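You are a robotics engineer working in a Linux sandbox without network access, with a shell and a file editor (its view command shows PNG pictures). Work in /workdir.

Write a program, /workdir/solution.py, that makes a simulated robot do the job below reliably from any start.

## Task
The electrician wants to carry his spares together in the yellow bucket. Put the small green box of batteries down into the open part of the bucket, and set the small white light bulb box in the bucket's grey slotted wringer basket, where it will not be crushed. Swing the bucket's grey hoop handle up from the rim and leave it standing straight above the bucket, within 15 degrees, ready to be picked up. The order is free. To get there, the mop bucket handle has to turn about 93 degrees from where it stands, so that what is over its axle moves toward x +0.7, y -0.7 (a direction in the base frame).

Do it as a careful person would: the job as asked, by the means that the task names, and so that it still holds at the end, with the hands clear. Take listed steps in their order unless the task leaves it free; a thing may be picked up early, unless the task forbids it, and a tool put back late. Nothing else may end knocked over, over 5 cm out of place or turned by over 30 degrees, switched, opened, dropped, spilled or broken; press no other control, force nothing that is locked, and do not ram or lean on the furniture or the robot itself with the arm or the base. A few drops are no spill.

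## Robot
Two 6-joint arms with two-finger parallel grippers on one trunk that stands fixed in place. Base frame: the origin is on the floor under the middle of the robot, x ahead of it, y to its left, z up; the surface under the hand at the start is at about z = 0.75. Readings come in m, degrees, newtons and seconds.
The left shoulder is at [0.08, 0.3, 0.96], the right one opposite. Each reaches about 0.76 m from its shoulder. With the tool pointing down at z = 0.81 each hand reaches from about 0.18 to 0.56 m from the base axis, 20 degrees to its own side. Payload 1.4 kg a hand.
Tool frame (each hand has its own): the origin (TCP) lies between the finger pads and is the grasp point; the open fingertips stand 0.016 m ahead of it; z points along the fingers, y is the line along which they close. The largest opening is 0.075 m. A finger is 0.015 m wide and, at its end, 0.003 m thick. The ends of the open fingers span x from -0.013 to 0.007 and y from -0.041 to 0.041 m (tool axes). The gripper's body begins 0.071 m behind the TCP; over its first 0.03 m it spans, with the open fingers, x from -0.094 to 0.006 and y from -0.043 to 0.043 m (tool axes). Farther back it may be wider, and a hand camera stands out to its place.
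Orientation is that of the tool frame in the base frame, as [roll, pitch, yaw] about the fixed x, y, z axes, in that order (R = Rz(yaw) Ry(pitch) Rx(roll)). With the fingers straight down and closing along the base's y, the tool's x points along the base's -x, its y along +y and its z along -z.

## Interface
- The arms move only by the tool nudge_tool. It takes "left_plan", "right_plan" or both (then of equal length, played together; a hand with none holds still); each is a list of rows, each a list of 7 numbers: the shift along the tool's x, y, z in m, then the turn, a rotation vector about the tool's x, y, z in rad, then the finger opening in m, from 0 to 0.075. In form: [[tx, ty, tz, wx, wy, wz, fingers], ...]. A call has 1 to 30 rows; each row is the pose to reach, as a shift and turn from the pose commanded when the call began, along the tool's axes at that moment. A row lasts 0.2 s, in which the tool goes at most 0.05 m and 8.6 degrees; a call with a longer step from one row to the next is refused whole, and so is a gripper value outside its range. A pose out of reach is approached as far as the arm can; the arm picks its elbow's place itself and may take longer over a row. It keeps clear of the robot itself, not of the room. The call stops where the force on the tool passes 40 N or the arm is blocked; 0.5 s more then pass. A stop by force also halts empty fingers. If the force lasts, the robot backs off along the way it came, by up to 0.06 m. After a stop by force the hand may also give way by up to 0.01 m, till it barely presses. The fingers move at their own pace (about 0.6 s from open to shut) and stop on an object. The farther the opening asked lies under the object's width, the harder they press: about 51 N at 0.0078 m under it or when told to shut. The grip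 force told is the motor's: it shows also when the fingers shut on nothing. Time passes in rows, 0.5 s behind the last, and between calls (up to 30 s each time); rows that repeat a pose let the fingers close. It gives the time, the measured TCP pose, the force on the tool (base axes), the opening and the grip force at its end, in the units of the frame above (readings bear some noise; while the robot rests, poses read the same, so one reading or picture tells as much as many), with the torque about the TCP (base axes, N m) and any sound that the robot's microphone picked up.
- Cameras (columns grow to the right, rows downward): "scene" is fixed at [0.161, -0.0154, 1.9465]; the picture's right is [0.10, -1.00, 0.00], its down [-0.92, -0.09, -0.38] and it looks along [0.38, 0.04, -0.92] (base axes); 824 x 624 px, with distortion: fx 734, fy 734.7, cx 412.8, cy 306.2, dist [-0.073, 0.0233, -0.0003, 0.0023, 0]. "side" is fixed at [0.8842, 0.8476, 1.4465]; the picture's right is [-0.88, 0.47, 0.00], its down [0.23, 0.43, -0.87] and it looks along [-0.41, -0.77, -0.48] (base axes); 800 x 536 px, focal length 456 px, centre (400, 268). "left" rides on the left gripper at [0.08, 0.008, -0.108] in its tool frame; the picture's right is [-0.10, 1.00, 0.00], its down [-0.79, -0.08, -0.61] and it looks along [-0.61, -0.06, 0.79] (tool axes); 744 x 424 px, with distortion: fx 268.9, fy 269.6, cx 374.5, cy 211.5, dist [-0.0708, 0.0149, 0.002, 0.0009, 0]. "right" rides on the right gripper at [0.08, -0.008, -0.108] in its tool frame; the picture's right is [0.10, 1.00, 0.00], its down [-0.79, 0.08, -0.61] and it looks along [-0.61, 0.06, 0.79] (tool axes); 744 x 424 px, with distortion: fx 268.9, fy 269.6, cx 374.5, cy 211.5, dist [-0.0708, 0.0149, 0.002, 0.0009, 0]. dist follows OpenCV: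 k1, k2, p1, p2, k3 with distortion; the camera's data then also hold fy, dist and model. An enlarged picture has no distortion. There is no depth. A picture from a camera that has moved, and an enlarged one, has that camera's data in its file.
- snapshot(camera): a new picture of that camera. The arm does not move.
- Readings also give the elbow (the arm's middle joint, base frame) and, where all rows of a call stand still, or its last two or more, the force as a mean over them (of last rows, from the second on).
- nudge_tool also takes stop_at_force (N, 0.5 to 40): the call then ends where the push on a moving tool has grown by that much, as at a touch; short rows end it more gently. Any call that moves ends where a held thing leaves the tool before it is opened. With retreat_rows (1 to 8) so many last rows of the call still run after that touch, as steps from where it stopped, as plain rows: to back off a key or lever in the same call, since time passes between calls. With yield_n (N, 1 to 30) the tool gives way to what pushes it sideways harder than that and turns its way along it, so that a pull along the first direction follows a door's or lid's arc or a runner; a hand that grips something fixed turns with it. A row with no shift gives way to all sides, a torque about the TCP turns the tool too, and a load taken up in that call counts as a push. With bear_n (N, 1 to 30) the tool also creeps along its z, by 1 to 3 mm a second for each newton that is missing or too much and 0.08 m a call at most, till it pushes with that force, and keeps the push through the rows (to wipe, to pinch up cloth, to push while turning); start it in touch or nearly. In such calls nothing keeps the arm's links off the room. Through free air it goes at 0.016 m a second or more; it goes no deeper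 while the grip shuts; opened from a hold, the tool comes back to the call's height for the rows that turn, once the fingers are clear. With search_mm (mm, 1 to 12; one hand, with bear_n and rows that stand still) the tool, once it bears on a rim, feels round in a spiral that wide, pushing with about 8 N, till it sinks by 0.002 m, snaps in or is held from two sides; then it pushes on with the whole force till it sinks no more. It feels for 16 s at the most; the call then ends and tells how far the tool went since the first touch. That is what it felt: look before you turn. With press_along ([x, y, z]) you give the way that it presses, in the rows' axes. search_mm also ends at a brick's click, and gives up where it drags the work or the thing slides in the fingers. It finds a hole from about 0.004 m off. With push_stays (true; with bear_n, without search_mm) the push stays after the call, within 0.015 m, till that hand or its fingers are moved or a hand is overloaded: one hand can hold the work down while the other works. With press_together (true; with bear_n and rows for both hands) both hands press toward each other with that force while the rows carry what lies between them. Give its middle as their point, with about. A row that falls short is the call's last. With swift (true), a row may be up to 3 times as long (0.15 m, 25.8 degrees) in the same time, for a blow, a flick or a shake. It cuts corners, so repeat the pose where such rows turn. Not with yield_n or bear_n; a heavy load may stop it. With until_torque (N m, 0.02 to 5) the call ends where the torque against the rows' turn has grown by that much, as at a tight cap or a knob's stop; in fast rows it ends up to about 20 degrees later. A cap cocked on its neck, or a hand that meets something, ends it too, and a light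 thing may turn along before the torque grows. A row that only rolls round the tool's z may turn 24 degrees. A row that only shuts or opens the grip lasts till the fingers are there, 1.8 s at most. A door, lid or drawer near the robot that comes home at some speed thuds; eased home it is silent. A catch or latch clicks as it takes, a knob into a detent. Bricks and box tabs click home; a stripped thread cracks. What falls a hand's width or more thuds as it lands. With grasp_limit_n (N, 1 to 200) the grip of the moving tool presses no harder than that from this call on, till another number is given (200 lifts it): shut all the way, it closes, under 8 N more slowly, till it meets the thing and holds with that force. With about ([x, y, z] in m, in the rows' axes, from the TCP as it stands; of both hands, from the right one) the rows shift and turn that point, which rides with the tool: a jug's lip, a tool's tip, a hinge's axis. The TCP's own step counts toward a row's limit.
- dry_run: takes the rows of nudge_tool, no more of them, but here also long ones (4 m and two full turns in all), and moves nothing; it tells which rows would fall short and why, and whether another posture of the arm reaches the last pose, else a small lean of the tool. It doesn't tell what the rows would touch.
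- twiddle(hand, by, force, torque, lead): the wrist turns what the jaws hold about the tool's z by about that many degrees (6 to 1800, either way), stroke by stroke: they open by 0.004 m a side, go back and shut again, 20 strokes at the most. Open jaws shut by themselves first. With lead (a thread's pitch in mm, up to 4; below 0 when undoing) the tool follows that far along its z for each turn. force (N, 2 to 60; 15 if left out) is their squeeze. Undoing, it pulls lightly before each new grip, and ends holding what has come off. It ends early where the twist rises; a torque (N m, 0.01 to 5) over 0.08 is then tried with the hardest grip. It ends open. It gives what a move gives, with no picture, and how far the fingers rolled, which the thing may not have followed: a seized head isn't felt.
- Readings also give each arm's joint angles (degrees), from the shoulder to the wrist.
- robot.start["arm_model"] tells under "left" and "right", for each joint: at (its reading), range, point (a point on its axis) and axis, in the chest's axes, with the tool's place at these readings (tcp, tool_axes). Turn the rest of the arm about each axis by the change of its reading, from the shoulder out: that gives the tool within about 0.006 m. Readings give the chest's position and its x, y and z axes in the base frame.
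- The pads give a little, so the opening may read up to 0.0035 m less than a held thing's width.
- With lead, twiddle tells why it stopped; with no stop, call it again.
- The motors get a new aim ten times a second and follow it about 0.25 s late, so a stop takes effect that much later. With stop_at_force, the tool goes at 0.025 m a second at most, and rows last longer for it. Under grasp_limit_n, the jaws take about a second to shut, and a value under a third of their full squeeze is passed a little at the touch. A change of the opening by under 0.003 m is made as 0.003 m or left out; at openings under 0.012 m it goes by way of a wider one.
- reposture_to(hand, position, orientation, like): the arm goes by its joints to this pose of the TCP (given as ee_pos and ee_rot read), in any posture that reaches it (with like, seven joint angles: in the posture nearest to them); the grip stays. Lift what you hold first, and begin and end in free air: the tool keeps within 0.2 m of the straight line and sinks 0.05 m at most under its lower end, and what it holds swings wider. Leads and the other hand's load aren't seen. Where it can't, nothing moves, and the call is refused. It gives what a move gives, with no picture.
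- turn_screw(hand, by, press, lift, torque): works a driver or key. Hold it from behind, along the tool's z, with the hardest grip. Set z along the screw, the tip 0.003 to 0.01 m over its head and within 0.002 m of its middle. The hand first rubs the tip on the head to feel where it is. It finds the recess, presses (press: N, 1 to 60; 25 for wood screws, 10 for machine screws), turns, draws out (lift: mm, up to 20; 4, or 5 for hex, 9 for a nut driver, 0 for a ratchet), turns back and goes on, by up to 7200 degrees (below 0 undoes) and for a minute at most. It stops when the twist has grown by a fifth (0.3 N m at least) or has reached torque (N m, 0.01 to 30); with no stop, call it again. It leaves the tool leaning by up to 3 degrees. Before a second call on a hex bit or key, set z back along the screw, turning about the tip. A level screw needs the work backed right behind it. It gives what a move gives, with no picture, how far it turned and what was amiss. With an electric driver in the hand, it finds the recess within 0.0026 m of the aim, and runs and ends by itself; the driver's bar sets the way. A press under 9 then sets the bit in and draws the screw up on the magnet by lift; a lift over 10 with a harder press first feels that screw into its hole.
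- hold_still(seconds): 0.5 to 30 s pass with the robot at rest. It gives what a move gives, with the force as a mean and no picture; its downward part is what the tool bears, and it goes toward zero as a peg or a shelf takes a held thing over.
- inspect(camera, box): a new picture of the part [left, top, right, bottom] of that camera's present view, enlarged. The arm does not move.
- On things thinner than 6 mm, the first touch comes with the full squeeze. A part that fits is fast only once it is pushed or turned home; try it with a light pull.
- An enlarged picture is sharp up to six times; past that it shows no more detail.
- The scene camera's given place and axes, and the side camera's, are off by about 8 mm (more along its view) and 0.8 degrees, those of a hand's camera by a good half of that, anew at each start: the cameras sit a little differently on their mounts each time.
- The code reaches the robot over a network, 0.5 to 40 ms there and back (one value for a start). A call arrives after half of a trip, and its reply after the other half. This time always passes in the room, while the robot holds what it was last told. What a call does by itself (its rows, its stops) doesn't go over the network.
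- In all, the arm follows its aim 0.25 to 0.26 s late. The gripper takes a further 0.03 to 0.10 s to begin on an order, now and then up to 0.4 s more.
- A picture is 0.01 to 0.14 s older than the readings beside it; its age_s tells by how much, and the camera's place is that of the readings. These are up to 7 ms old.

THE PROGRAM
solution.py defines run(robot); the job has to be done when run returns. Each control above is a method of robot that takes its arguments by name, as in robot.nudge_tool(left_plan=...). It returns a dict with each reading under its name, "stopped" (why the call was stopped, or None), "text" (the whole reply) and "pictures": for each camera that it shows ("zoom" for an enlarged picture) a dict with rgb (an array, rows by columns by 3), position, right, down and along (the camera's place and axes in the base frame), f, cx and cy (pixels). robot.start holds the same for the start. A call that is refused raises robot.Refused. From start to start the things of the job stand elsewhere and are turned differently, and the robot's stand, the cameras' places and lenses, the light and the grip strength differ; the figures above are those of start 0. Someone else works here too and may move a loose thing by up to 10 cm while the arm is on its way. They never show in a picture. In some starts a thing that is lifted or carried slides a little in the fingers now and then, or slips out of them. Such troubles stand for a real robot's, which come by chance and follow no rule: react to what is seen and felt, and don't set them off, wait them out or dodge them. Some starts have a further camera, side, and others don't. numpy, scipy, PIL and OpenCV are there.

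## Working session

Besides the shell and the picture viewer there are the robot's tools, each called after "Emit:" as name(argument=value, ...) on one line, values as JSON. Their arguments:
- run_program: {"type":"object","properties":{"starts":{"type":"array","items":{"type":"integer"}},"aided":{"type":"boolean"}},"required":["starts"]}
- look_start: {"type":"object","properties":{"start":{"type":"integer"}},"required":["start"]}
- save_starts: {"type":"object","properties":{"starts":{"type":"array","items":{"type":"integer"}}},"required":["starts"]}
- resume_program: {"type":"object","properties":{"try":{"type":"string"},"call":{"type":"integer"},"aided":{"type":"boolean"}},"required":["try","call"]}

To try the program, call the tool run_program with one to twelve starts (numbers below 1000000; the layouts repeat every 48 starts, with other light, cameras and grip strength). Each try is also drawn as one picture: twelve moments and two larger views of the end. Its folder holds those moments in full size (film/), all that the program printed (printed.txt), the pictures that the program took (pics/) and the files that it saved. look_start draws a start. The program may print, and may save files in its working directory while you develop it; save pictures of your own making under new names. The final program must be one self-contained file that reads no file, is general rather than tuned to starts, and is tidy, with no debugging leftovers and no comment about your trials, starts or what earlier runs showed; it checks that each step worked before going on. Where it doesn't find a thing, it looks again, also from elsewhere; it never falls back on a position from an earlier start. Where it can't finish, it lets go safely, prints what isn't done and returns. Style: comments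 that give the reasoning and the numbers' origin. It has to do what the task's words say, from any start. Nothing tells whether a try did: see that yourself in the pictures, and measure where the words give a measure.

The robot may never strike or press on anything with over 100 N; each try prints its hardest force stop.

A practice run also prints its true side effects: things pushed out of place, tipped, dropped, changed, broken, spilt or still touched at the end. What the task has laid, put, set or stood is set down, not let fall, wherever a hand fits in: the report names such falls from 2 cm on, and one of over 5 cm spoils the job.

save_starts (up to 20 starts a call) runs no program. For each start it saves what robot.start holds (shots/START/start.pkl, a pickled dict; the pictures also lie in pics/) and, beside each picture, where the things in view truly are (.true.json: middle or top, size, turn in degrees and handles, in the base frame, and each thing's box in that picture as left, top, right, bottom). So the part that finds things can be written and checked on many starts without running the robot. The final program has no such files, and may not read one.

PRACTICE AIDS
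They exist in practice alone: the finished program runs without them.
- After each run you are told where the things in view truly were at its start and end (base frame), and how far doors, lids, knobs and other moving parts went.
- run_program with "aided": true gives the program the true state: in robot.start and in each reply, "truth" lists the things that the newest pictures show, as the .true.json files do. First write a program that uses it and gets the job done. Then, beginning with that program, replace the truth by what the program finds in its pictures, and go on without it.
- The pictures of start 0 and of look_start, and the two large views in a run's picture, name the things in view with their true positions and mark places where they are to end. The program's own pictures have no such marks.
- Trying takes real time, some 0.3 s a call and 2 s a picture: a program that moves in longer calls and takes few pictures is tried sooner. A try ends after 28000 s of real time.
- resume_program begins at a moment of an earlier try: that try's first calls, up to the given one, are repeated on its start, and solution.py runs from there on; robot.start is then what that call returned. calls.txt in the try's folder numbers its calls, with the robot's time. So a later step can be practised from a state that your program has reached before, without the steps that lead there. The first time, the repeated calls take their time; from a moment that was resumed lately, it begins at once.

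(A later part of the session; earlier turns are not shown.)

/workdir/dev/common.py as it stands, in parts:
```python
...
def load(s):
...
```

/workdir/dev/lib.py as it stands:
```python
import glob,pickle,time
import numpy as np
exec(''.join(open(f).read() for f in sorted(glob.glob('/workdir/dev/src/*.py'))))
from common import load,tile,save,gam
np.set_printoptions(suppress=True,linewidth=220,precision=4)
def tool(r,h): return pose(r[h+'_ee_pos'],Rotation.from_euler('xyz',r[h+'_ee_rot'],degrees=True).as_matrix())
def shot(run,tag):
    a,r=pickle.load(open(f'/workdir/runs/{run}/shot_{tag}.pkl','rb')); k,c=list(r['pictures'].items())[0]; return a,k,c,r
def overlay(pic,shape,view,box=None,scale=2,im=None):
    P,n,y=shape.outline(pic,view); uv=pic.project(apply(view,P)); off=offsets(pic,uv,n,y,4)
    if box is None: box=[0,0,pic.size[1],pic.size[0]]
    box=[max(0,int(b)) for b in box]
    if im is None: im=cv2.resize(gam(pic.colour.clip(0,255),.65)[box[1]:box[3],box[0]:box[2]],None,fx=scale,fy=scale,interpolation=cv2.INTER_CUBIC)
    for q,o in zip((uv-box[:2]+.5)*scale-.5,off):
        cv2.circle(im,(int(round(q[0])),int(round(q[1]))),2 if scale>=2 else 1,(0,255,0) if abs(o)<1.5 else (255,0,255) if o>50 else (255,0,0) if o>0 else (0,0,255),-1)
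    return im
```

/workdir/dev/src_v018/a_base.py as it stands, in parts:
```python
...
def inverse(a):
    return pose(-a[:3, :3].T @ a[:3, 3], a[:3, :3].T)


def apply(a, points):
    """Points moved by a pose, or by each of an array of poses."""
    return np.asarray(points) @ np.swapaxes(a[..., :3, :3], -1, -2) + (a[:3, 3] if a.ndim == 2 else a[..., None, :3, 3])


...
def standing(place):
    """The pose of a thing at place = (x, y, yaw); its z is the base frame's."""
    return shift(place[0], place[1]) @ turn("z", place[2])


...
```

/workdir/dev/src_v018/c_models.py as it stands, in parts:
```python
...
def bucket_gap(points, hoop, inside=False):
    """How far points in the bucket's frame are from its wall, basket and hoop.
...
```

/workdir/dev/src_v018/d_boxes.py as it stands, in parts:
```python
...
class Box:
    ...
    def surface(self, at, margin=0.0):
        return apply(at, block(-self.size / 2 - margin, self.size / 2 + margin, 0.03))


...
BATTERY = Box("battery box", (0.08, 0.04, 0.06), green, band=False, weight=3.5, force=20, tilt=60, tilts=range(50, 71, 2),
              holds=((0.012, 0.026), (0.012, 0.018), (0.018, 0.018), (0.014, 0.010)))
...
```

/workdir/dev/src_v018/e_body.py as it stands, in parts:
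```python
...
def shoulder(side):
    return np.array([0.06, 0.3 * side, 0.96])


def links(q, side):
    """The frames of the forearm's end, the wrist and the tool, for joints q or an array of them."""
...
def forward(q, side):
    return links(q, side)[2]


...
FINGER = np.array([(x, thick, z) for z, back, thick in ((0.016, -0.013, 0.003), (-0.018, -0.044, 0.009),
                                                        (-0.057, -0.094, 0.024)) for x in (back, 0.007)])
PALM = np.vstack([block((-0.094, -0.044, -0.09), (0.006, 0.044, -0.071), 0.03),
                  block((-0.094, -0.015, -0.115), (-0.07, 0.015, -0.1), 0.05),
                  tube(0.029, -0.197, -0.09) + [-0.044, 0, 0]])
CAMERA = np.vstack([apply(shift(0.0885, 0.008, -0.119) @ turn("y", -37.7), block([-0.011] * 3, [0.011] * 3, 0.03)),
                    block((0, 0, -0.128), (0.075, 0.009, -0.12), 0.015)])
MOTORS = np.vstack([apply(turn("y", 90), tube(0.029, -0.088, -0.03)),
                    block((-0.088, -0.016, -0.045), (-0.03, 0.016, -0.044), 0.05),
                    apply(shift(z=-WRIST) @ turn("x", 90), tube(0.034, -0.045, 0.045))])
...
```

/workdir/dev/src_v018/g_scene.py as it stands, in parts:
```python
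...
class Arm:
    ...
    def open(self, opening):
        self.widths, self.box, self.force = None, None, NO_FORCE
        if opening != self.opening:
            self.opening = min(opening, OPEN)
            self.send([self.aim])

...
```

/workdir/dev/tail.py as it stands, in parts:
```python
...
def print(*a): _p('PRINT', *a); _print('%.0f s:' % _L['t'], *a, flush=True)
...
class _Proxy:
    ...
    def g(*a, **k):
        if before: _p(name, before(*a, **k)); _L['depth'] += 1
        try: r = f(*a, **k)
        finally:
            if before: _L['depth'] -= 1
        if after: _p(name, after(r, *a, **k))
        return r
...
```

```bash
cd /workdir/runs; for s in 66 82; do echo "== $s"; awk '/stow_battery/{c++} c>=1' 018_start$s/trace.txt | awk '/ lower /{p=1} /swing_back/{p=0} p' | sed -E 's/ R \[.*//; s/ sag \[[^]]*\]//; s/believed \[[^]]*\] like [0-9.]+//' | cut -c8-175; done
```

```text
== 66
#67    lower 
#68     follow l err [-1.6 -0.8  5.3] 0.6deg q [12. 34. 31. 71. 82. 38.] F [6.0, -0.3, 3.0] w 0.0405 f [0.  0.  3.2]
#69     in_hand step [-0. -0.  0.  0.  0.  0.] like 0.43 true ([0.575, 0.151, 1.13], -3.0, 40)
#69     measure_bucket True 0.85 [  0.5878   0.0334 113.9873] true ([0.592, 0.036], 114.0, 0, 93.0) L [ 0.4  0.1 -0.   1.5  1.1  1. ]
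#69     descent clearance 0.0082 end [0.0499 0.0365 0.803 ] yaw 124.9 up [0.94 0.05 0.33]
#70     follow l err [-3.1  0.9 -4.5] 1.1deg q [13. 39. 34. 75. 82. 39.] F [1.8, -0.7, 0.1] w 0.0405 f [0.  0.  3.6]
#71     follow l err [-0.   0.3  0.4] 0.1deg q [13. 40. 31. 76. 82. 39.] F [-7.9, 2.8, -6.5] w 0.0405 f [0.  0.  3.5]
#72     in_hand step [-0. -0.  0.  0.  0.  0.] like 0.37 true ([0.567, 0.144, 1.068], -2.0, 45)
#72     measure_bucket True 0.85 [  0.5889   0.0325 113.8926] true ([0.592, 0.036], 114.0, 0, 93.0) L [ 0.4  0.1 -0.1  1.3  1.   1. ]
#73     follow l err [-0.6  0.3 -4. ] 0.9deg q [14. 47. 29. 79. 80. 41.] F [-5.6, 1.0, -5.2] w 0.0405 f [0.  0.  3.8]
#74     in_hand step [-0. -0.  0.  0.  0.  0.] like 0.38 true ([0.562, 0.126, 1.01], -3.0, 51)
#74     measure_bucket True 0.69 [  0.5893   0.0322 113.7539] true ([0.592, 0.036], 114.0, 0, 93.0) L [ 0.4  0.1 -0.1  1.1  1.1  1. ]
#75     follow l err [-0.5  0.4 -1. ] 0.2deg q [17. 53. 30. 79. 75. 42.] F [0.1, 0.3, -2.1] w 0.0405 f [0.  0.  3.9]
#76     follow l err [  1.7   0.9 -11.8] 1.0deg q [16. 62. 30. 79. 64. 47.] F [7.3, -1.1, -0.4] w 0.0405 f [0.  0.  4.4]
#77     follow l err [ 1.6 -1.7 16. ] 2.0deg q [16. 61. 26. 81. 64. 47.] F [0.6, -0.2, -1.2] w 0.0405 f [0.  0.  3.9]
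#77   PRINT Trouble with putting the battery box in the bucket: the hand is held up 0.120 m over the floor.
#77   find_bucket 
#78    follow l err [ 1.2 -0.   2.5] 0.7deg q [13. 39. 32. 75. 82. 39.] F [7.4, -2.1, 4.2] w 0.0405 f [0.  0.  3.9]
#79    follow l err [0.2 0.6 6.8] 1.4deg q [12. 34. 33. 71. 82. 39.] F [-1.5, -0.2, -3.8] w 0.0405 f [0.  0.  3.9]
#80    follow l err [-1.   0.2  1.7] 0.6deg q [-25. -11.  90.  50.  90.   0.] F [-0.1, -0.3, -2.4] w 0.0405 f [0.  0.  3.8]
#81    measure_bucket True 0.89 [  0.5905   0.0344 113.6593] true ([0.592, 0.036], 114.0, 0, 93.0) L [ 0.4  0.2 -0.1  1.1  1.1  1. ]
#81   HOOP seen 93.0 true 93.0
#81   stow_battery 
#81    lower 
#82     follow l err [ 0.4 -1.4  1.5] 0.5deg q [12. 34. 33. 70. 81. 38.] F [1.9, -0.7, -0.7] w 0.0405 f [0.  0.  3.7]
#83     in_hand step [-0. -0.  0.  0.  0.  0.] like 0.43 true ([0.575, 0.149, 1.126], -3.0, 41)
#83     measure_bucket True 0.85 [  0.5887   0.0328 113.9605] true ([0.592, 0.036], 114.0, 0, 93.0) L [ 0.4  0.1 -0.1  1.3  1.   0.9]
#83     descent clearance 0.0082 end [0.0495 0.0359 0.8028] yaw 124.7 up [0.94 0.05 0.33]
#84     follow l err [ 0.9 -1.2 -3.5] 0.8deg q [13. 41. 31. 76. 82. 39.] F [-9.2, 1.8, -7.5] w 0.0405 f [0.  0.  3.9]
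#85     in_hand step [-0. -0.  0.  0.  0.  0.] like 0.39 true ([0.567, 0.142, 1.063], -1.0, 45)
#85     measure_bucket True 0.86 [  0.5884   0.0314 114.0479] true ([0.592, 0.036], 114.0, 0, 93.0) L [ 0.3  0.1 -0.1  1.3  0.8  1. ]
#86     follow l err [-0.6  0.1 -3.3] 0.7deg q [14. 45. 32. 77. 80. 41.] F [-4.0, 1.0, -2.2] w 0.0405 f [0.  0.  4.1]
#87     in_hand step [-0. -0.  0.  0.  0.  0.] like 0.38 true ([0.562, 0.124, 1.011], -3.0, 51)
#87     measure_bucket True 0.67 [  0.5883   0.0313 113.919 ] true ([0.592, 0.036], 114.0, 0, 93.0) L [ 0.3  0.2 -0.1  1.3  0.6  1.1]
#88     follow l err [-0.7  0.1 -6. ] 0.7deg q [17. 51. 34. 76. 75. 42.] F [0.3, 0.7, -2.7] w 0.0405 f [0.  0.  4.5]
#89     follow l err [ 0.7 -0.8 -3.1] 0.2deg q [17. 51. 33. 77. 76. 42.] F [1.6, -0.3, -0.6] w 0.0405 f [0.  0.  4.8]
#90     follow l err [ 3.8 -0.9  5.4] 1.0deg q [16. 61. 29. 79. 64. 48.] F [-2.5, 0.0, -0.8] w 0.0405 f [0.  0.  4.4]
#91     follow l err [-0.  -1.6  0.7] 0.5deg q [17. 60. 32. 78. 64. 48.] F [8.9, -1.8, -0.8] w 0.0405 f [0.  0.  4.3]
#92     follow l err [ 3.5 -1.2  3.1] 1.4deg q [17. 68. 32. 80. 62. 82.] F [3.2, 0.0, -0.2] w 0.0405 f [0.  0.  4.1]
#93     follow l err [ 1.3 -4.   3.5] 1.5deg q [19. 70. 32. 75. 76. 86.] F [-13.2, 4.3, -2.4] w 0.0401 f [0.  0.  3.9]
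#94     follow l err [ 1.2 -3.4  3.5] 1.2deg q [19. 71. 31. 76. 76. 86.] F [-12.7, 3.4, -1.3] w 0.0401 f [0.  0.  3.6]
#95     follow l err [ 2.  -3.1  9.1] 1.2deg q [19. 70. 32. 75. 76. 86.] F [10.5, -2.3, 2.1] w 0.0399 f [0. 0. 0.]
#96     open 0.047
#97     follow l err [-0.8 -0.6  1.5] 0.3deg q [16. 64. 33. 81. 61. 69.] F [8.6, -2.9, 0.6] w 0.0469 f [0. 0. 0.]
#98     close_up [0.5361 0.0654 0.7934] yaw 53.3 up [1.   0.   0.01] like 0.62  true ([0.541, 0.068, 0.794], 21.0, 90)
#99     follow l err [-2.2  0.7 -2.8] 0.8deg q [14. 45. 33. 77. 80. 41.] F [6.8, -2.6, 3.0] w 0.0469 f [0. 0. 0.]
#100    follow l err [0.  0.5 9. ] 1.2deg q [12. 35. 30. 72. 82. 39.] F [-4.8, 1.0, -5.2] w 0.0469 f [0. 0. 0.]
#100 attempt putting the battery box in the bucket True cpu 36
#100 attempt turning the bucket back
== 82
#81    lower 
#82     follow l err [-1.7 -0.5  6.9] 0.8deg q [11. 35. 30. 71. 80. 37.] F [-3.5, 0.3, -6.1] w 0.0403 f [0.  0.  3.3]
#83     in_hand step [-0.  0.  0.  0.  0.  0.] like 0.48 true ([0.578, 0.145, 1.128], -178.0, 38)
#83     measure_bucket True 0.81 [  0.5843   0.0377 113.0029] true ([0.594, 0.036], 113.0, 0, 93.0) L [0.2 0.6 0.1 3.5 2.7 2.4]
#83     descent clearance 0.0077 end [0.0501 0.0412 0.8024] yaw -54.2 up [-0.95 -0.03  0.32]
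#84     follow l err [  0.   -0.1 -10.9] 1.7deg q [12. 40. 33. 76. 81. 38.] F [-5.3, 1.0, -6.8] w 0.0403 f [0.  0.  3.9]
#85     follow l err [-0.9  0.3  7.5] 0.9deg q [12. 39. 31. 77. 82. 38.] F [10.9, -2.4, 5.5] w 0.0403 f [0.  0.  3.3]
#86     in_hand step [-0.  0.  0.  0.  0.  0.] like 0.47 true ([0.565, 0.145, 1.077], -176.0, 41)
#86     measure_bucket True 0.82 [  0.5853   0.0381 112.9695] true ([0.594, 0.036], 113.0, 0, 93.0) L [0.2 0.5 0.1 3.4 2.6 2.3]
#87     follow l err [-0.3 -1.7 -4.1] 0.6deg q [13. 45. 32. 78. 79. 39.] F [-11.6, 2.5, -8.5] w 0.0403 f [0.  0.  3.6]
#88     in_hand step [-0.  0.  0.  0.  0.  0.] like 0.47 true ([0.558, 0.127, 1.013], -177.0, 49)
#88     measure_bucket True 0.71 [  0.5864   0.0372 112.7757] true ([0.594, 0.036], 113.0, 0, 93.0) L [0.2 0.7 0.1 3.3 2.4 2.3]
#89     follow l err [ 6.6 -2.1 -4.2] 0.9deg q [16. 54. 28. 79. 75. 41.] F [4.8, -1.5, 1.0] w 0.0403 f [0.  0.  3.9]
#90     follow l err [ 0.6  0.6 -1.1] 0.3deg q [16. 53. 29. 80. 75. 41.] F [9.0, -3.1, 2.2] w 0.0403 f [0. 0. 4.]
#91     follow l err [13.8 -3.1 -2.7] 3.3deg q [16. 62. 27. 78. 64. 44.] F [4.8, -1.2, -1.2] w 0.0403 f [0.  0.  4.2]
#92     follow l err [ 9.7 -4.8  3.2] 3.0deg q [16. 61. 28. 79. 64. 44.] F [5.7, -1.8, -1.1] w 0.0403 f [0. 0. 4.]
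#93     follow l err [24.3 -8.2 -0.9] 7.1deg q [17. 70. 27. 78. 63. 80.] F [-4.0, 0.8, -3.6] w 0.0403 f [0. 0. 4.]
#94     follow l err [28.8 -7.1  9.1] 8.5deg q [17. 69. 27. 77. 63. 80.] F [-5.0, 0.0, -3.8] w 0.0403 f [0.  0.  3.5]
#94   PRINT Trouble with putting the battery box in the bucket: the hand is held up 0.061 m over the floor.
#94   find_bucket 
#95    follow l err [0.9 1.  6. ] 0.7deg q [13. 46. 29. 80. 80. 39.] F [-9.4, 1.0, -5.6] w 0.0403 f [0.  0.  3.5]
#96    follow l err [ 0.8 -0.9  6.6] 0.9deg q [11. 35. 30. 73. 81. 37.] F [-2.2, 0.2, -2.9] w 0.0403 f [0.  0.  3.5]
#97    follow l err [0.3 0.4 1. ] 0.3deg q [-25. -10.  90.  50.  90.   0.] F [3.9, 0.4, 1.7] w 0.0403 f [0.  0.  3.4]
#98    measure_bucket True 0.81 [  0.5914   0.0357 112.9507] true ([0.594, 0.036], 113.0, 0, 93.0) L [0.2 0.7 0.1 3.3 2.4 2.3]
#98   HOOP seen 76.5 true 93.0
#98   stow_battery 
#98    lower 
#99     follow l err [ 1.8 -2.8  3.3] 0.6deg q [12. 36. 30. 71. 81. 37.] F [-8.6, 1.8, -8.2] w 0.0403 f [0.  0.  3.2]
#100    in_hand step [-0.  0.  0.  0.  0.  0.] like 0.51 true ([0.577, 0.145, 1.109], -177.0, 39)
#100    measure_bucket True 0.62 [  0.5989   0.0332 112.1243] true ([0.594, 0.036], 113.0, 0, 93.0) L [0.1 1.  0.4 3.5 2.4 2.7]
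#100    descent clearance 0.0071 end [0.0452 0.0293 0.8043] yaw -58.7 up [-0.92 -0.11  0.37]
#101    follow l err [-0.5  0.7 -6. ] 1.0deg q [12. 40. 32. 73. 81. 38.] F [-3.7, 0.0, -3.2] w 0.0403 f [0.  0.  3.6]
#102    follow l err [ 0.8 -1.3 -2. ] 0.2deg q [12. 40. 33. 72. 81. 38.] F [2.5, -0.7, -2.3] w 0.0403 f [0.  0.  3.7]
#103    in_hand step [-0.  0.  0.  0.  0.  0.] like 0.49 true ([0.58, 0.139, 1.07], -178.0, 41)
#103    measure_bucket True 0.71 [  0.5969   0.0345 112.3562] true ([0.594, 0.036], 113.0, 0, 93.0) L [0.1 0.8 0.2 3.3 2.5 2.6]
#104    follow l err [ 2.2 -1.8 -4.9] 0.4deg q [13. 45. 34. 72. 80. 40.] F [3.5, -1.1, 0.9] w 0.0403 f [0.  0.  4.1]
#105    follow l err [ 1.7  1.1 -1.2] 0.4deg q [13. 45. 34. 73. 80. 40.] F [11.0, -2.6, 3.5] w 0.0403 f [0.  0.  4.2]
#106    in_hand step [-0.  0.  0.  0.  0.  0.] like 0.45 true ([0.578, 0.124, 1.017], -178.0, 46)
#106    measure_bucket True 0.53 [  0.5974   0.0358 112.2379] true ([0.594, 0.036], 113.0, 0, 93.0) L [0.2 0.8 0.2 3.1 2.5 2.6]
#107    follow l err [ 0.3 -0.6 -5.5] 0.8deg q [16. 51. 34. 73. 75. 39.] F [10.2, -1.8, 3.0] w 0.0403 f [0.  0.  4.5]
#108    follow l err [-0.4 -0.9  5.7] 0.5deg q [16. 50. 34. 73. 75. 39.] F [2.6, 0.1, -3.3] w 0.0403 f [0.  0.  4.1]
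#109    follow l err [-0.   2.4 -3.6] 1.0deg q [15. 60. 34. 75. 63. 49.] F [-13.3, 3.4, -5.0] w 0.0403 f [0.  0.  4.4]
#110    follow l err [ 0.6 -1.7 -1.8] 0.5deg q [17. 67. 33. 77. 62. 84.] F [2.5, -0.5, -0.4] w 0.0403 f [0.  0.  4.5]
#111    follow l err [ 1.2 -1.5 -4.8] 0.6deg q [18. 70. 34. 71. 78. 87.] F [6.7, -1.9, -2.1] w 0.0403 f [0.  0.  4.8]
#112    follow l err [ 2.3 -2.4  0. ] 0.6deg q [18. 69. 34. 71. 78. 87.] F [1.3, -0.6, -3.4] w 0.0403 f [0.  0.  4.8]
#113    follow l err [ 0.6  1.6 -0.2] 0.3deg q [18. 68. 37. 69. 78. 87.] F [12.3, -3.5, 1.9] w 0.0403 f [0. 0. 0.]
#114    open 0.047
#115    follow l err [-0.4  0.8  2.2] 0.3deg q [15. 63. 34. 77. 60. 68.] F [-3.9, 0.1, -2.5] w 0.0472 f [0. 0. 0.]
#116    close_up [0.5583 0.0766 0.7912] yaw 27.0 up [1. 0. 0.] like 0.59  true ([0.565, 0.073, 0.794], -173.0, 90)
#117    follow l err [-1.9  0.8 -2.2] 0.9deg q [13. 45. 34. 73. 80. 39.] F [-3.3, 1.5, -2.4] w 0.0472 f [0. 0. 0.]
#118    follow l err [ 0.  -0.   3.8] 0.7deg q [11. 35. 32. 68. 80. 37.] F [9.0, -1.7, 6.9] w 0.0472 f [0. 0. 0.]
#118 attempt putting the battery box in the bucket True cpu 43
#118 attempt turning the bucket back
```

```bash
cd /workdir/dev; cat > l82.py <<'E'
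from lib import *
L=pickle.load(open('../runs/018_start82/log.pkl','rb'))
for e in L:
    if 87<=e['n']<=96 or 107<=e['n']<=113:
        a=e['arms']['left']; print(e['n'],e['name'][:5],len(e['args'].get('left_plan',[])),'aim',a['aim'].round(1),'aim-read',(a['aim']-a['read']).round(1),'lead',a['lead'].round(1))
E
python l82.py; cat > fr.py <<'E'
from lib import *
rows=[]
for run in sorted(glob.glob('../runs/018_*')):
    L=pickle.load(open(run+'/log.pkl','rb')); out=[]
    for p,e,n in zip(L,L[1:],L[2:]):
        if e['name']=='nudge_tool' and 'left_plan' in e['args'] and e['arms'] and not e['arms']['left']['box'] and e['arms']['left']['width']>0.045:
            a,b=e['arms']['left'],n['arms']['left']; k=len(e['args']['left_plan'])
            R=np.hypot(*(links(b['read'],1)[1][:3,3]-shoulder(1))[:2]); dq=b['read'][1]-a['read'][1]
            if R>0.4 and k>=4 and abs(b['lead'][1])>0.6:
                s=np.sign(b['lead'][1]); out.append((k,abs(dq),s,s*(b['aim']-b['read'])[1],abs(b['lead'][1]),s!=np.sign(a['lead'][1])))
    o=np.array(out); rows.append(o); print(run[-3:],len(o),'lag/lead down %.2f up %.2f'%tuple(np.median(o[o[:,2]==s,3]/o[o[:,2]==s,4]) for s in (1,-1)))
o=np.vstack(rows)
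for lo,hi in ((4,4),(5,6),(7,9),(10,15),(16,30)):
    for s in (1,-1):
        m=(o[:,0]>=lo)&(o[:,0]<=hi)&(o[:,2]==s)
        if m.sum(): print(lo,hi,s,m.sum(),'dq/row %.2f'%np.median(o[m,1]/o[m,0]),'lag pct',np.percentile(o[m,3],[10,50,90]).round(2),'lead',o[m,4].mean().round(2))
E
python fr.py
```

```text
87 nudge 8 aim [11.9 37.1 30.6 71.7 78.6 35.1] aim-read [ 0.2 -1.  -0.3 -1.3 -0.4 -0.2] lead [ 0.2  0.8 -0.3  0.4 -0.4  0.3]
88 snaps 0 aim [13.2 45.  29.9 75.  76.1 37.4] aim-read [ 0.1  0.2 -1.9  0.1 -0.7  0.3] lead [ 0.2  0.8 -0.3  0.4 -0.4  0.3]
89 nudge 8 aim [13.2 45.  29.9 75.  76.1 37.4] aim-read [ 0.1  0.2 -1.9  0.1 -0.7  0.3] lead [ 0.2  0.9 -0.4  0.4 -0.4 -0.1]
90 nudge 4 aim [16.2 52.6 27.1 77.2 71.6 38.7] aim-read [ 0.2 -0.7 -0.5  1.1 -1.3 -0.1] lead [-0.1 -0.9  0.4  0.4 -0.4 -0.3]
91 nudge 10 aim [15.9 50.8 27.9 77.2 71.5 38.5] aim-read [-0.  -1.3 -0.9  0.2 -1.3 -0.3] lead [-0.2  0.9 -0.4 -0.4 -0.4  0.3]
92 nudge 4 aim [15.3 61.  27.4 77.4 60.  42.4] aim-read [-0.1 -0.7  0.   2.6 -1.6  0.6] lead [ 0.2 -0.9  0.4  0.4  0.4  0.3]
93 nudge 21 aim [15.7 59.2 28.2 78.2 60.7 42.4] aim-read [ 0.  -1.5  0.3  2.8 -1.   0.3] lead [0.2 0.9 0.4 0.4 0.4 0.3]
94 nudge 6 aim [16.8 68.5 28.4 81.3 59.6 77.8] aim-read [ 0.2 -0.5  1.1  7.  -1.   0.5] lead [-0.2 -0.9  0.4  0.4  0.4  0.3]
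95 nudge 23 aim [16.3 66.7 28.4 81.3 59.6 77.8] aim-read [-0.1 -1.5  1.7  7.1 -1.1  0.2] lead [-0.2 -0.8  0.4 -0.4  0.4 -0.3]
96 nudge 8 aim [12.8 43.3 30.5 74.3 77.1 36.8] aim-read [-0.1 -1.7  1.6 -2.1 -0.2 -0. ] lead [-0.2 -0.7 -0.4 -0.4 -0.4 -0.3]
107 nudge 9 aim [12.7 41.9 34.1 67.7 77.1 37. ] aim-read [-0.1 -2.3  0.7 -1.7 -0.4 -0.1] lead [ 0.2  0.9  0.4  0.4 -0.4 -0.3]
108 nudge 4 aim [15.9 49.7 33.8 69.3 71.7 36.3] aim-read [ 0.3 -0.5 -0.5 -0.4 -0.8 -0.1] lead [ 0.2 -0.9  0.4  0.2  0.4 -0.3]
109 nudge 12 aim [15.9 48.  33.7 69.  72.4 36.4] aim-read [ 0.2 -1.3  0.2 -1.2 -0.4 -0.1] lead [-0.2  0.9  0.4  0.4 -0.4  0.3]
110 nudge 20 aim [15.  58.1 34.  70.7 58.7 47. ] aim-read [ 0.1 -0.6  0.4 -0.8 -1.7  0.5] lead [ 0.2  0.9  0.4 -0.1  0.4  0.3]
111 nudge 11 aim [16.8 65.5 34.1 73.2 58.2 82.6] aim-read [ 0.1 -0.7  0.8 -0.7 -1.   0.7] lead [ 0.2  0.9  0.4 -0.4  0.4  0.3]
112 nudge 4 aim [18.2 67.9 34.2 67.1 75.2 84.8] aim-read [ 0.3 -1.   0.5 -0.8 -0.3  0.1] lead [ 0.2 -0.9  0.4 -0.4  0.4 -0.3]
113 nudge 5 aim [18.2 66.  34.1 67.1 75.1 84.1] aim-read [ 0.2 -2.3  0.4 -0.7 -0.5 -0.4] lead [-0.2 -0.9  0.4 -0.4  0.4 -0.3]
t51 22 lag/lead down 0.87 up 1.13
t55 21 lag/lead down 0.93 up 0.78
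t58 20 lag/lead down 0.69 up 1.13
t59 19 lag/lead down 0.68 up 1.16
t66 14 lag/lead down 0.91 up 0.71
t70 18 lag/lead down 1.08 up 1.27
t74 34 lag/lead down 0.77 up 1.07
t76 20 lag/lead down 0.86 up 1.02
t81 16 lag/lead down 0.81 up 0.95
t82 22 lag/lead down 0.85 up 1.06
t86 23 lag/lead down 0.34 up 1.40
t89 20 lag/lead down 0.71 up 1.18
4 4 1 29 dq/row 0.09 lag pct [-1.11 -0.2   0.93] lead 0.98
4 4 -1 18 dq/row 0.10 lag pct [0.54 1.14 1.33] lead 0.89
5 6 1 19 dq/row 0.72 lag pct [0.07 0.72 0.96] lead 0.89
5 6 -1 26 dq/row 0.65 lag pct [0.38 0.86 1.14] lead 0.89
7 9 1 27 dq/row 0.72 lag pct [0.29 0.76 1.03] lead 0.95
7 9 -1 21 dq/row 0.89 lag pct [-0.05  0.91  1.45] lead 0.8
10 15 1 31 dq/row 1.72 lag pct [0.22 0.86 1.31] lead 0.92
10 15 -1 18 dq/row 0.52 lag pct [0.48 0.96 1.45] lead 0.9
16 30 1 46 dq/row 1.88 lag pct [0.35 0.86 1.21] lead 0.91
16 30 -1 14 dq/row 0.98 lag pct [0.69 0.89 1.48] lead 0.78
```

```bash
cd /workdir/dev; cat > rel.py <<'E'
from lib import *
import sys
for run in sorted(glob.glob('../runs/%s_*'%sys.argv[1])):
    L=pickle.load(open(run+'/log.pkl','rb')); out=[]
    for e,n in zip(L,L[1:]):
        if e['name']=='snapshot' and 'left' in e['pics'] and e['arms']['left']['box']:
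            T={x['name']:x for x in e['reply']['truth'] if not('top' in x and x['name']=='mop bucket')}
            if 'battery box' not in T or 'mop bucket' not in T: continue
            a=e['arms']['left']; m=n['mean']; box=forward(a['read']+m[:6],1)@a['load']; B=standing(m[18:21])
            tb=T['mop bucket']; TB=standing((*tb['centre'][:2],tb['yaw']+180))
            d=apply(inverse(TB),T['battery box']['centre'])-apply(inverse(B),box[:3,3])
            out.append('%s tilt %.0f/%.0f'%((d*1e3).round(),np.degrees(np.arccos(abs(box[2,2]))),T['battery box']['tilt']))
    ends=[l for l in open(run+'/trace.txt') if 'descent clearance' in l and 'up [0.9' in l or 'up [-0.9' in l and 'descent' in l]
    print(run[-3:],' | '.join(out)); print('     ',[l.split('clearance')[1][:38] for l in ends])
E
python rel.py 018; cd ../runs; for s in 55 76 58 81 86 70 89 51 74; do echo "== $s"; awk '/stow_battery/{c++} c>=1' 018_start$s/trace.txt | awk '/ lower /{p=1} /open 0.04/{p=0} p' | grep follow | tail -n 7 | sed -E 's/.*err (\[[^]]*\]) ([0-9.]+)deg.*/\1 \2/' | tr '\n' ' '; echo; done
```

```text
t51 [1. 3. 1.] tilt 39/39 | [-1.  2.  1.] tilt 44/44 | [-1.  1.  1.] tilt 52/51
      [' 0.0072 end [0.0524 0.0444 0.8015] yaw']
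t55 [2. 5. 3.] tilt 42/43 | [1. 5. 4.] tilt 47/48 | [0. 3. 4.] tilt 54/55
      [' 0.0061 end [0.0494 0.0513 0.7997] yaw']
t58 [-0.  3. -1.] tilt 39/41 | [-1.  4. -1.] tilt 44/47 | [-0.  2. -1.] tilt 51/53
      [' 0.0073 end [0.0519 0.0425 0.8022] yaw']
t59 
      []
t66 [-3. -3. -2.] tilt 38/40 | [-4. -3. -2.] tilt 42/45 | [-3. -3. -3.] tilt 49/51 | [-3. -3. -2.] tilt 38/41 | [-4. -2. -2.] tilt 43/45 | [-4. -3. -3.] tilt 49/51
      [' 0.0082 end [0.0499 0.0365 0.803 ] yaw', ' 0.0082 end [0.0495 0.0359 0.8028] yaw']
t70 [-2. -2. -0.] tilt 37/38 | [-2. -3. -2.] tilt 42/42 | [-1. -5. -3.] tilt 48/49
      [' 0.0076 end [0.0522 0.0405 0.8033] yaw']
t74 [-0.  1.  0.] tilt 38/40 | [-1.  1. -0.] tilt 43/45 | [-1. -0. -0.] tilt 49/51
      [' 0.0075 end [0.052  0.0413 0.803 ] yaw']
t76 [ 1.  0. -0.] tilt 40/39 | [-0.  0. -0.] tilt 44/44 | [-1. -1. -4.] tilt 51/54
      [' 0.0075 end [0.0532 0.0439 0.8014] yaw']
t81 [-1. -2.  1.] tilt 37/37 | [-0. -3.  0.] tilt 43/43 | [-1. -3.  1.] tilt 47/47
      [' 0.0083 end [0.0505 0.0306 0.8034] yaw']
t82 [ 1.  3. -2.] tilt 38/38 | [ 0.  2. -1.] tilt 41/41 | [1. 1. 0.] tilt 49/49 | [ -7.  -8. -12.] tilt 38/39 | [-7. -8.  1.] tilt 41/41 | [-6. -7.  0.] tilt 46/46
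      [' 0.0077 end [0.0501 0.0412 0.8024] yaw', ' 0.0071 end [0.0452 0.0293 0.8043] yaw']
t86 [ -5.   9. -11.] tilt 38/49 | [ -4.  10. -10.] tilt 44/58 | [-4. 11. -8.] tilt 50/65
      [' 0.0089 end [0.0572 0.0323 0.804 ] yaw']
t89 [-1.  2.  0.] tilt 39/41 | [-1.  2. -0.] tilt 42/44 | [-1.  1.  0.] tilt 49/51
      [' 0.0074 end [0.0519 0.0427 0.8024] yaw']
== 55
[-1.  -0.8 -2. ] 0.6 [ 2.1 -0.8 -4. ] 0.3 [ 1.4 -0.3 -0.1] 0.4 [ 1.4 -0.7 -2.6] 0.2 [-0.1 -5.   5.8] 1.5 [ 0.6 -2.9  5.6] 1.6 [-0.3 -4.4 10.3] 1.6 
== 76
[ 0.9 -2.6  2. ] 0.9 [-0.6 -2.3 -1.2] 0.7 [-1.6 -3.8 -3.4] 0.6 [-1.6 -1.1 -1.1] 0.8 [-3.2 -6.2  4. ] 1.8 [-2.  -5.   4.2] 1.8 [-2.7 -4.4  9.2] 1.7 
== 58
[-1.1  0.2 -0.8] 0.2 [ 0.7  0.2 -3.1] 0.2 [ 0.3 -0.1 -1.5] 0.4 [ 0.2  0.2 -4.7] 0.3 [-1.8 -4.   5.1] 1.6 [-1.5 -3.8  4.9] 1.5 [-1.7 -2.7 10. ] 1.7 
== 81
[ 0.7 -0.7 -6.2] 0.6 [-0.   0.1  7.7] 0.9 [ 2.3  1.  -2.1] 0.4 [ -2.9   0.1 -10.8] 1.6 [ 0.2 -1.2 -2.5] 0.3 [ 2.6 -3.2 -0.4] 0.8 [ 2.3 -0.6  5.2] 0.9 
== 86
[-1.6 -1.  -3. ] 1.5 [ 2.5 -2.9  1.9] 1.0 [-0.6 -3.3  2.3] 0.6 [-1.  -2.2 -1.6] 0.9 [ 1.6 -4.7  2.1] 0.7 [ 0.5 -1.5 -0.5] 0.4 [ 0.6 -0.2  1.6] 0.2 
== 70
[-0.5 -0.2  0.9] 0.3 [ 0.9 -1.5 -2.7] 0.3 [-0.4 -1.7  0.2] 0.3 [-0.4 -2.1 -3. ] 0.3 [-0.7 -3.9  3.6] 0.8 [ 1.5 -1.8  3.6] 1.0 [-0.2 -3.7  7.6] 1.1 
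== 89
[ 2.1 -0.   1.4] 0.7 [ 1.5 -1.2 -4.6] 0.4 [ 1.3 -1.4 -1.3] 0.2 [ 0.2 -1.4 -1.3] 0.4 [-4.5 -9.6 12.8] 3.4 [-3.3 -8.1 12.7] 3.4 [-3.  -7.4 17.2] 3.5 
== 51
[-2.  -1.5 -6.7] 1.5 [ 0.8 -0.6  0.6] 0.3 [ 0.8 -1.  -4.3] 0.7 [ 1.   0.5 -0.9] 0.4 [ 0.4 -1.3 -2.5] 0.1 [ 1.5 -0.9  1.6] 0.4 [ 0.9 -0.2  5.3] 0.5 
== 74
[-2.   1.5 -4.9] 1.1 [ 0.4  0.4 -0.7] 0.3 [ 1.3  0.  -0.8] 0.2 [-0.5  0.1 -2.9] 0.3 [ 1.4 -0.7 -1.9] 0.2 [ 0.7 -2.6  0.6] 0.8 [ 2.8 -3.2  4.9] 1.1 
```

```bash
cd /workdir/dev; cat > l82b.py <<'E'
from lib import *
import sys
def show(run,lo,hi):
    L=pickle.load(open('../runs/%s/log.pkl'%run,'rb'))
    for e,n in zip(L,L[1:]):
        if lo<=e['n']<=hi and e['name']=='nudge_tool':
            a=n['arms']['left']; m=n['mean']; into=inverse(standing(m[18:21])); q=a['read']+m[:6]; fa,wr,T=links(q,1)
            if a['load'] is None: continue
            w=a['width']; parts=dict(f1=apply(T,FINGER+[0,w/2,0]),f2=apply(T,(FINGER+[0,w/2,0])*[1,-1,1]),palm=apply(T,PALM),cam=apply(T,CAMERA),mot=apply(wr,MOTORS),box=BATTERY.surface(T@a['load']))
            s='%d tcp %s d4 %.1f '%(e['n'],apply(into,T[:3,3]).round(3),(a['aim']-a['read']-a['lead'])[3])
            for k,P in parts.items():
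                p=apply(into,P); g=bucket_gap(p,93,True); i=g.argmin()
                if g[i]<0.016: s+='| %s %.0f %s '%(k,g[i]*1e3,(p[i]*1e3).round().astype(int))
            print(s)
show('018_start82',87,94); print(); show('018_start82',104,113); print(); show('018_start55',94,101); print(); show('018_start89',88,96)
E
python l82b.py
```

```text
87 tcp [0.105 0.014 1.033] d4 -0.3 
89 tcp [0.071 0.032 0.985] d4 0.7 
90 tcp [0.076 0.036 0.988] d4 0.6 
91 tcp [0.05  0.045 0.931] d4 2.2 | f2 14 [  37   41 1002] | palm 11 [  44   13 1011] | cam 9 [ 113  123 1027] 
92 tcp [0.05  0.049 0.937] d4 2.4 | f2 13 [  36   45 1008] | palm 10 [  43   17 1017] | cam 15 [ 113  127 1033] | box 14 [ 14  -7 900] 
93 tcp [0.021 0.049 0.879] d4 6.6 | f2 -2 [  7  12 940] | palm -0 [ 14   9 952] | cam 12 [  26   80 1036] | mot 9 [  76 -107 1007] 
94 tcp [0.02  0.044 0.889] d4 7.5 | f2 -6 [  8   9 951] | palm -4 [ 14   5 963] | cam 10 [  28   78 1045] | mot 8 [  78 -108 1019] | box 11 [-16  57 900] 

104 tcp [0.102 0.007 1.03 ] d4 -1.4 
105 tcp [0.104 0.006 1.034] d4 -1.8 
107 tcp [0.074 0.033 0.981] d4 -0.6 
108 tcp [0.074 0.034 0.992] d4 -1.6 | box 16 [ 24  15 936] 
109 tcp [0.054 0.055 0.931] d4 -0.7 | palm 14 [145 -40 971] | cam 13 [ 111  134 1031] 
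110 tcp [0.029 0.068 0.878] d4 -0.3 | f2 12 [ 17  26 935] | palm 11 [ 160  -16 1018] | box 15 [ 20 106 885] 
111 tcp [0.039 0.036 0.826] d4 -0.4 | f1 14 [148   1 858] | palm 9 [155  -2 890] | cam 13 [  6 114 963] | mot 13 [  41  -57 1033] 
112 tcp [0.038 0.036 0.831] d4 -0.3 | f1 15 [147   0 863] | palm 10 [154  -2 895] | cam 13 [  6 115 967] | mot 9 [  41  -56 1038] 
113 tcp [0.043 0.036 0.825] d4 0.7 | f1 11 [151   0 857] | palm 6 [158  -2 889] | cam 12 [  9 115 961] | mot 13 [ 165   -7 1029] 

95 tcp [0.11  0.012 1.044] d4 -1.5 
97 tcp [0.077 0.037 0.99 ] d4 -0.5 
98 tcp [0.059 0.05  0.936] d4 0.4 | palm 15 [136 -54 982] 
99 tcp [0.04  0.061 0.876] d4 -0.5 | f2 14 [ 20  22 934] | palm 11 [154  -4 917] | mot 12 [  79 -102 1000] | box 15 [ 28  99 810] 
100 tcp [0.048 0.05  0.836] d4 0.7 | f1 14 [147  -8 865] | palm 9 [153 -14 897] | cam 9 [ 25 118 980] | mot 5 [  51   -8 1038] 
101 tcp [0.05  0.049 0.836] d4 0.4 | f1 12 [149  -9 865] | palm 7 [155 -15 896] | cam 9 [ 27 117 980] | mot 7 [  53  -10 1038] 

89 tcp [0.105 0.015 1.033] d4 -0.9 
90 tcp [0.105 0.012 1.04 ] d4 -0.3 
92 tcp [0.075 0.037 0.986] d4 -0.1 
93 tcp [0.058 0.054 0.932] d4 -0.1 | palm 16 [  47   -5 1005] 
94 tcp [0.038 0.067 0.878] d4 -1.0 | f2 14 [ 19  26 934] | palm 12 [153   1 915] | cam 16 [  29   83 1037] | mot 13 [  79 -100  995] | box 13 [ 32 106 886] 
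95 tcp [0.04  0.054 0.842] d4 -0.4 | palm 14 [149  -9 897] | cam 11 [ 21 117 989] | mot 3 [  50   -7 1041] 
96 tcp [0.042 0.052 0.842] d4 -0.9 | palm 13 [151 -10 897] | cam 12 [ 22 116 989] | mot 5 [  52   -8 1040] 
```

```bash
cd /workdir/dev; cat > l82c.py <<'E'
from lib import *
for run,lo,hi in (('018_start82',87,96),('018_start66',73,77),('018_start66',90,93)):
  L=pickle.load(open('../runs/%s/log.pkl'%run,'rb'))
  for e,n in zip(L,L[1:]):
    if lo<=e['n']<=hi and e['name']=='nudge_tool':
        r=e['reply']; a=n['arms']['left']; print(e['n'],len(e['args']['left_plan']),r['t'],np.delete(r['left_joint angles'],2),'aim',a['aim'].round(1),'F',r['left_wrist_force'],'M',r['left_moment'])
  if run.endswith('82'): print(L[92]['reply']['text'][:900]); print([ (x['joint'] if 'joint' in x else '',x['range']) for x in pickle.load(open(sorted(glob.glob('../shots/*/start.pkl'))[0],'rb'))['arm_model']['left']['joints']] if 0 else pickle.load(open(sorted(glob.glob('../shots/*/start.pkl'))[0],'rb'))['arm_model']['left'])
E
python l82c.py
```

```text
87 8 170.5 [13.  44.7 32.  74.9 76.8 37.1] aim [13.2 45.  29.9 75.  76.1 37.4] F [-11.6, 2.5, -8.5] M [-0.04, -0.09, -0.05]
89 8 173.4 [16.  53.2 27.7 76.  72.9 38.8] aim [16.2 52.6 27.1 77.2 71.6 38.7] F [4.8, -1.5, 1.0] M [-0.02, -0.13, 0.01]
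90 4 174.7 [15.9 52.2 28.8 76.9 72.8 38.8] aim [15.9 50.8 27.9 77.2 71.5 38.5] F [9.0, -3.1, 2.2] M [0.04, 0.01, 0.04]
91 10 177.2 [15.4 61.7 27.4 74.8 61.6 41.8] aim [15.3 61.  27.4 77.4 60.  42.4] F [4.8, -1.2, -1.2] M [-0.05, -0.31, -0.03]
92 4 178.5 [15.7 60.7 27.9 75.4 61.8 42.1] aim [15.7 59.2 28.2 78.2 60.7 42.4] F [5.7, -1.8, -1.1] M [-0.13, -0.37, -0.02]
93 21 183.2 [16.7 68.7 27.9 74.  60.7 77.3] aim [16.8 68.5 28.4 81.3 59.6 77.8] F [-4.0, 0.8, -3.6] M [-0.29, -0.89, -0.02]
94 6 185.2 [16.4 68.1 27.  74.  60.7 77.6] aim [16.3 66.7 28.4 81.3 59.6 77.8] F [-5.0, 0.0, -3.8] M [-0.29, -1.01, -0.01]
95 23 190.6 [12.9 44.9 29.  76.4 77.3 36.9] aim [12.8 43.3 30.5 74.3 77.1 36.8] F [-9.4, 1.0, -5.6] M [-0.11, -0.03, 0.02]
96 8 192.7 [11.2 34.6 29.5 69.5 78.9 35. ] aim [10.9 32.7 30.5 66.9 78.1 34.8] F [-2.2, 0.2, -2.9] M [-0.01, 0.02, 0.01]
t: 183.2
left_ee_pos: [0.5425, 0.0314, 0.8905]
left_ee_rot: [-162.9, -25.9, -125.7]
left_wrist_force: [-4.0, 0.8, -3.6]
left_moment: [-0.29, -0.89, -0.02]
left_grip_width: 0.0403
left_grasp_force: 16.3
left_joint angles: [16.7, 68.7, 0.0, 27.9, 74.0, 60.7, 77.3]
left_elbow: [0.315, 0.2241, 1.056]
right_ee_pos: [0.3955, -0.4575, 1.1395]
right_ee_rot: [178.1, 52.8, 154.3]
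right_wrist_force: [0.7, -0.1, 0.9]
right_moment: [0.01, 0.05, 0.0]
right_grip_width: 0.0653
right_grasp_force: 0.1
right_joint angles: [-26.2, -10.0, 0.0, 90.5, 46.7, 87.7, -0.3]
right_elbow: [0.0371, -0.2891, 1.2199]
left joints allow a turn about the tool's z of: [0.0, -40.0]
chest position: [0.0, -0.0001, 0.9602]
chest axes: [[1.0, 0.0, 0.0], [0.0, 1.0, 0.0], [0.0, 0.0, 1.0]]
{'at': [-0.26, 26.61, 0.0, 93.3, 59.95, 90.39, -0.25], 'range': [[-148.0, 173.0], [-88.0, 118.0], [0.0, 0.0], [2.0, 175.0], [-88.0, 88.0], [2.0, 178.0], [-118.0, 118.0]], 'point': [[0.06, 0.3, -0.0409], [0.08, 0.3001, 0.0], [0.08, 0.3001, 0.0], [0.1983, 0.3006, 0.236], [0.4405, 0.3017, 0.1659], [0.4802, 0.3019, 0.092], [0.4408, 0.302, 0.0566]], 'axis': [[0.0, 0.0, -1.0], [-0.0046, 1.0, 0.0], [0.0, 0.0, 0.0], [-0.0046, 1.0, 0.0], [-0.0046, 1.0, 0.0], [1.0, 0.0046, 0.0024], [-0.0023, -0.0069, 1.0]], 'slides': [False, False, False, False, False, False, False], 'tcp': [0.3971, 0.3029, -0.0745], 'tool_axes': [[-1.0, -0.0003, -0.0023], [-0.0004, 1.0, 0.0069], [0.0023, 0.0069, -1.0]]}
73 7 145.0 [13.7 47.  29.4 77.9 79.3 39.9] aim [13.9 46.3 29.2 76.5 78.3 40.4] F [-5.6, 1.0, -5.2] M [0.04, -0.03, -0.02]
75 8 147.9 [16.4 52.6 29.9 77.7 74.3 40.8] aim [16.7 53.2 27.7 78.  73.3 40.7] F [0.1, 0.3, -2.1] M [0.08, -0.04, 0.1]
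76 11 150.6 [15.9 62.3 29.9 77.8 63.4 46.4] aim [15.8 61.9 27.4 78.6 61.6 46.5] F [7.3, -1.1, -0.4] M [0.08, 0.07, -0.01]
77 4 151.9 [16.1 60.9 26.2 80.2 63.2 45.9] aim [16.2 60.  27.3 79.4 61.4 45.9] F [0.6, -0.2, -1.2] M [0.05, 0.06, 0.09]
90 11 180.1 [16.2 60.6 29.4 77.6 63.5 46.5] aim [16.  59.9 30.7 76.2 61.7 47.2] F [-2.5, 0.0, -0.8] M [0.07, 0.01, 0.01]
91 4 181.4 [16.3 59.6 32.4 76.4 63.3 46.8] aim [16.5 58.2 31.6 76.2 62.6 47.2] F [8.9, -1.8, -0.8] M [0.01, 0.08, -0.02]
92 20 185.9 [17.1 67.7 31.7 78.5 61.1 81.2] aim [17.5 68.  30.8 78.8 60.3 81.8] F [3.2, 0.0, -0.2] M [-0.04, 0.04, -0.05]
93 10 188.4 [18.6 70.2 32.2 73.7 75.  84.8] aim [18.8 70.7 30.7 73.9 75.6 85. ] F [-13.2, 4.3, -2.4] M [-0.14, -0.05, 0.04]
```

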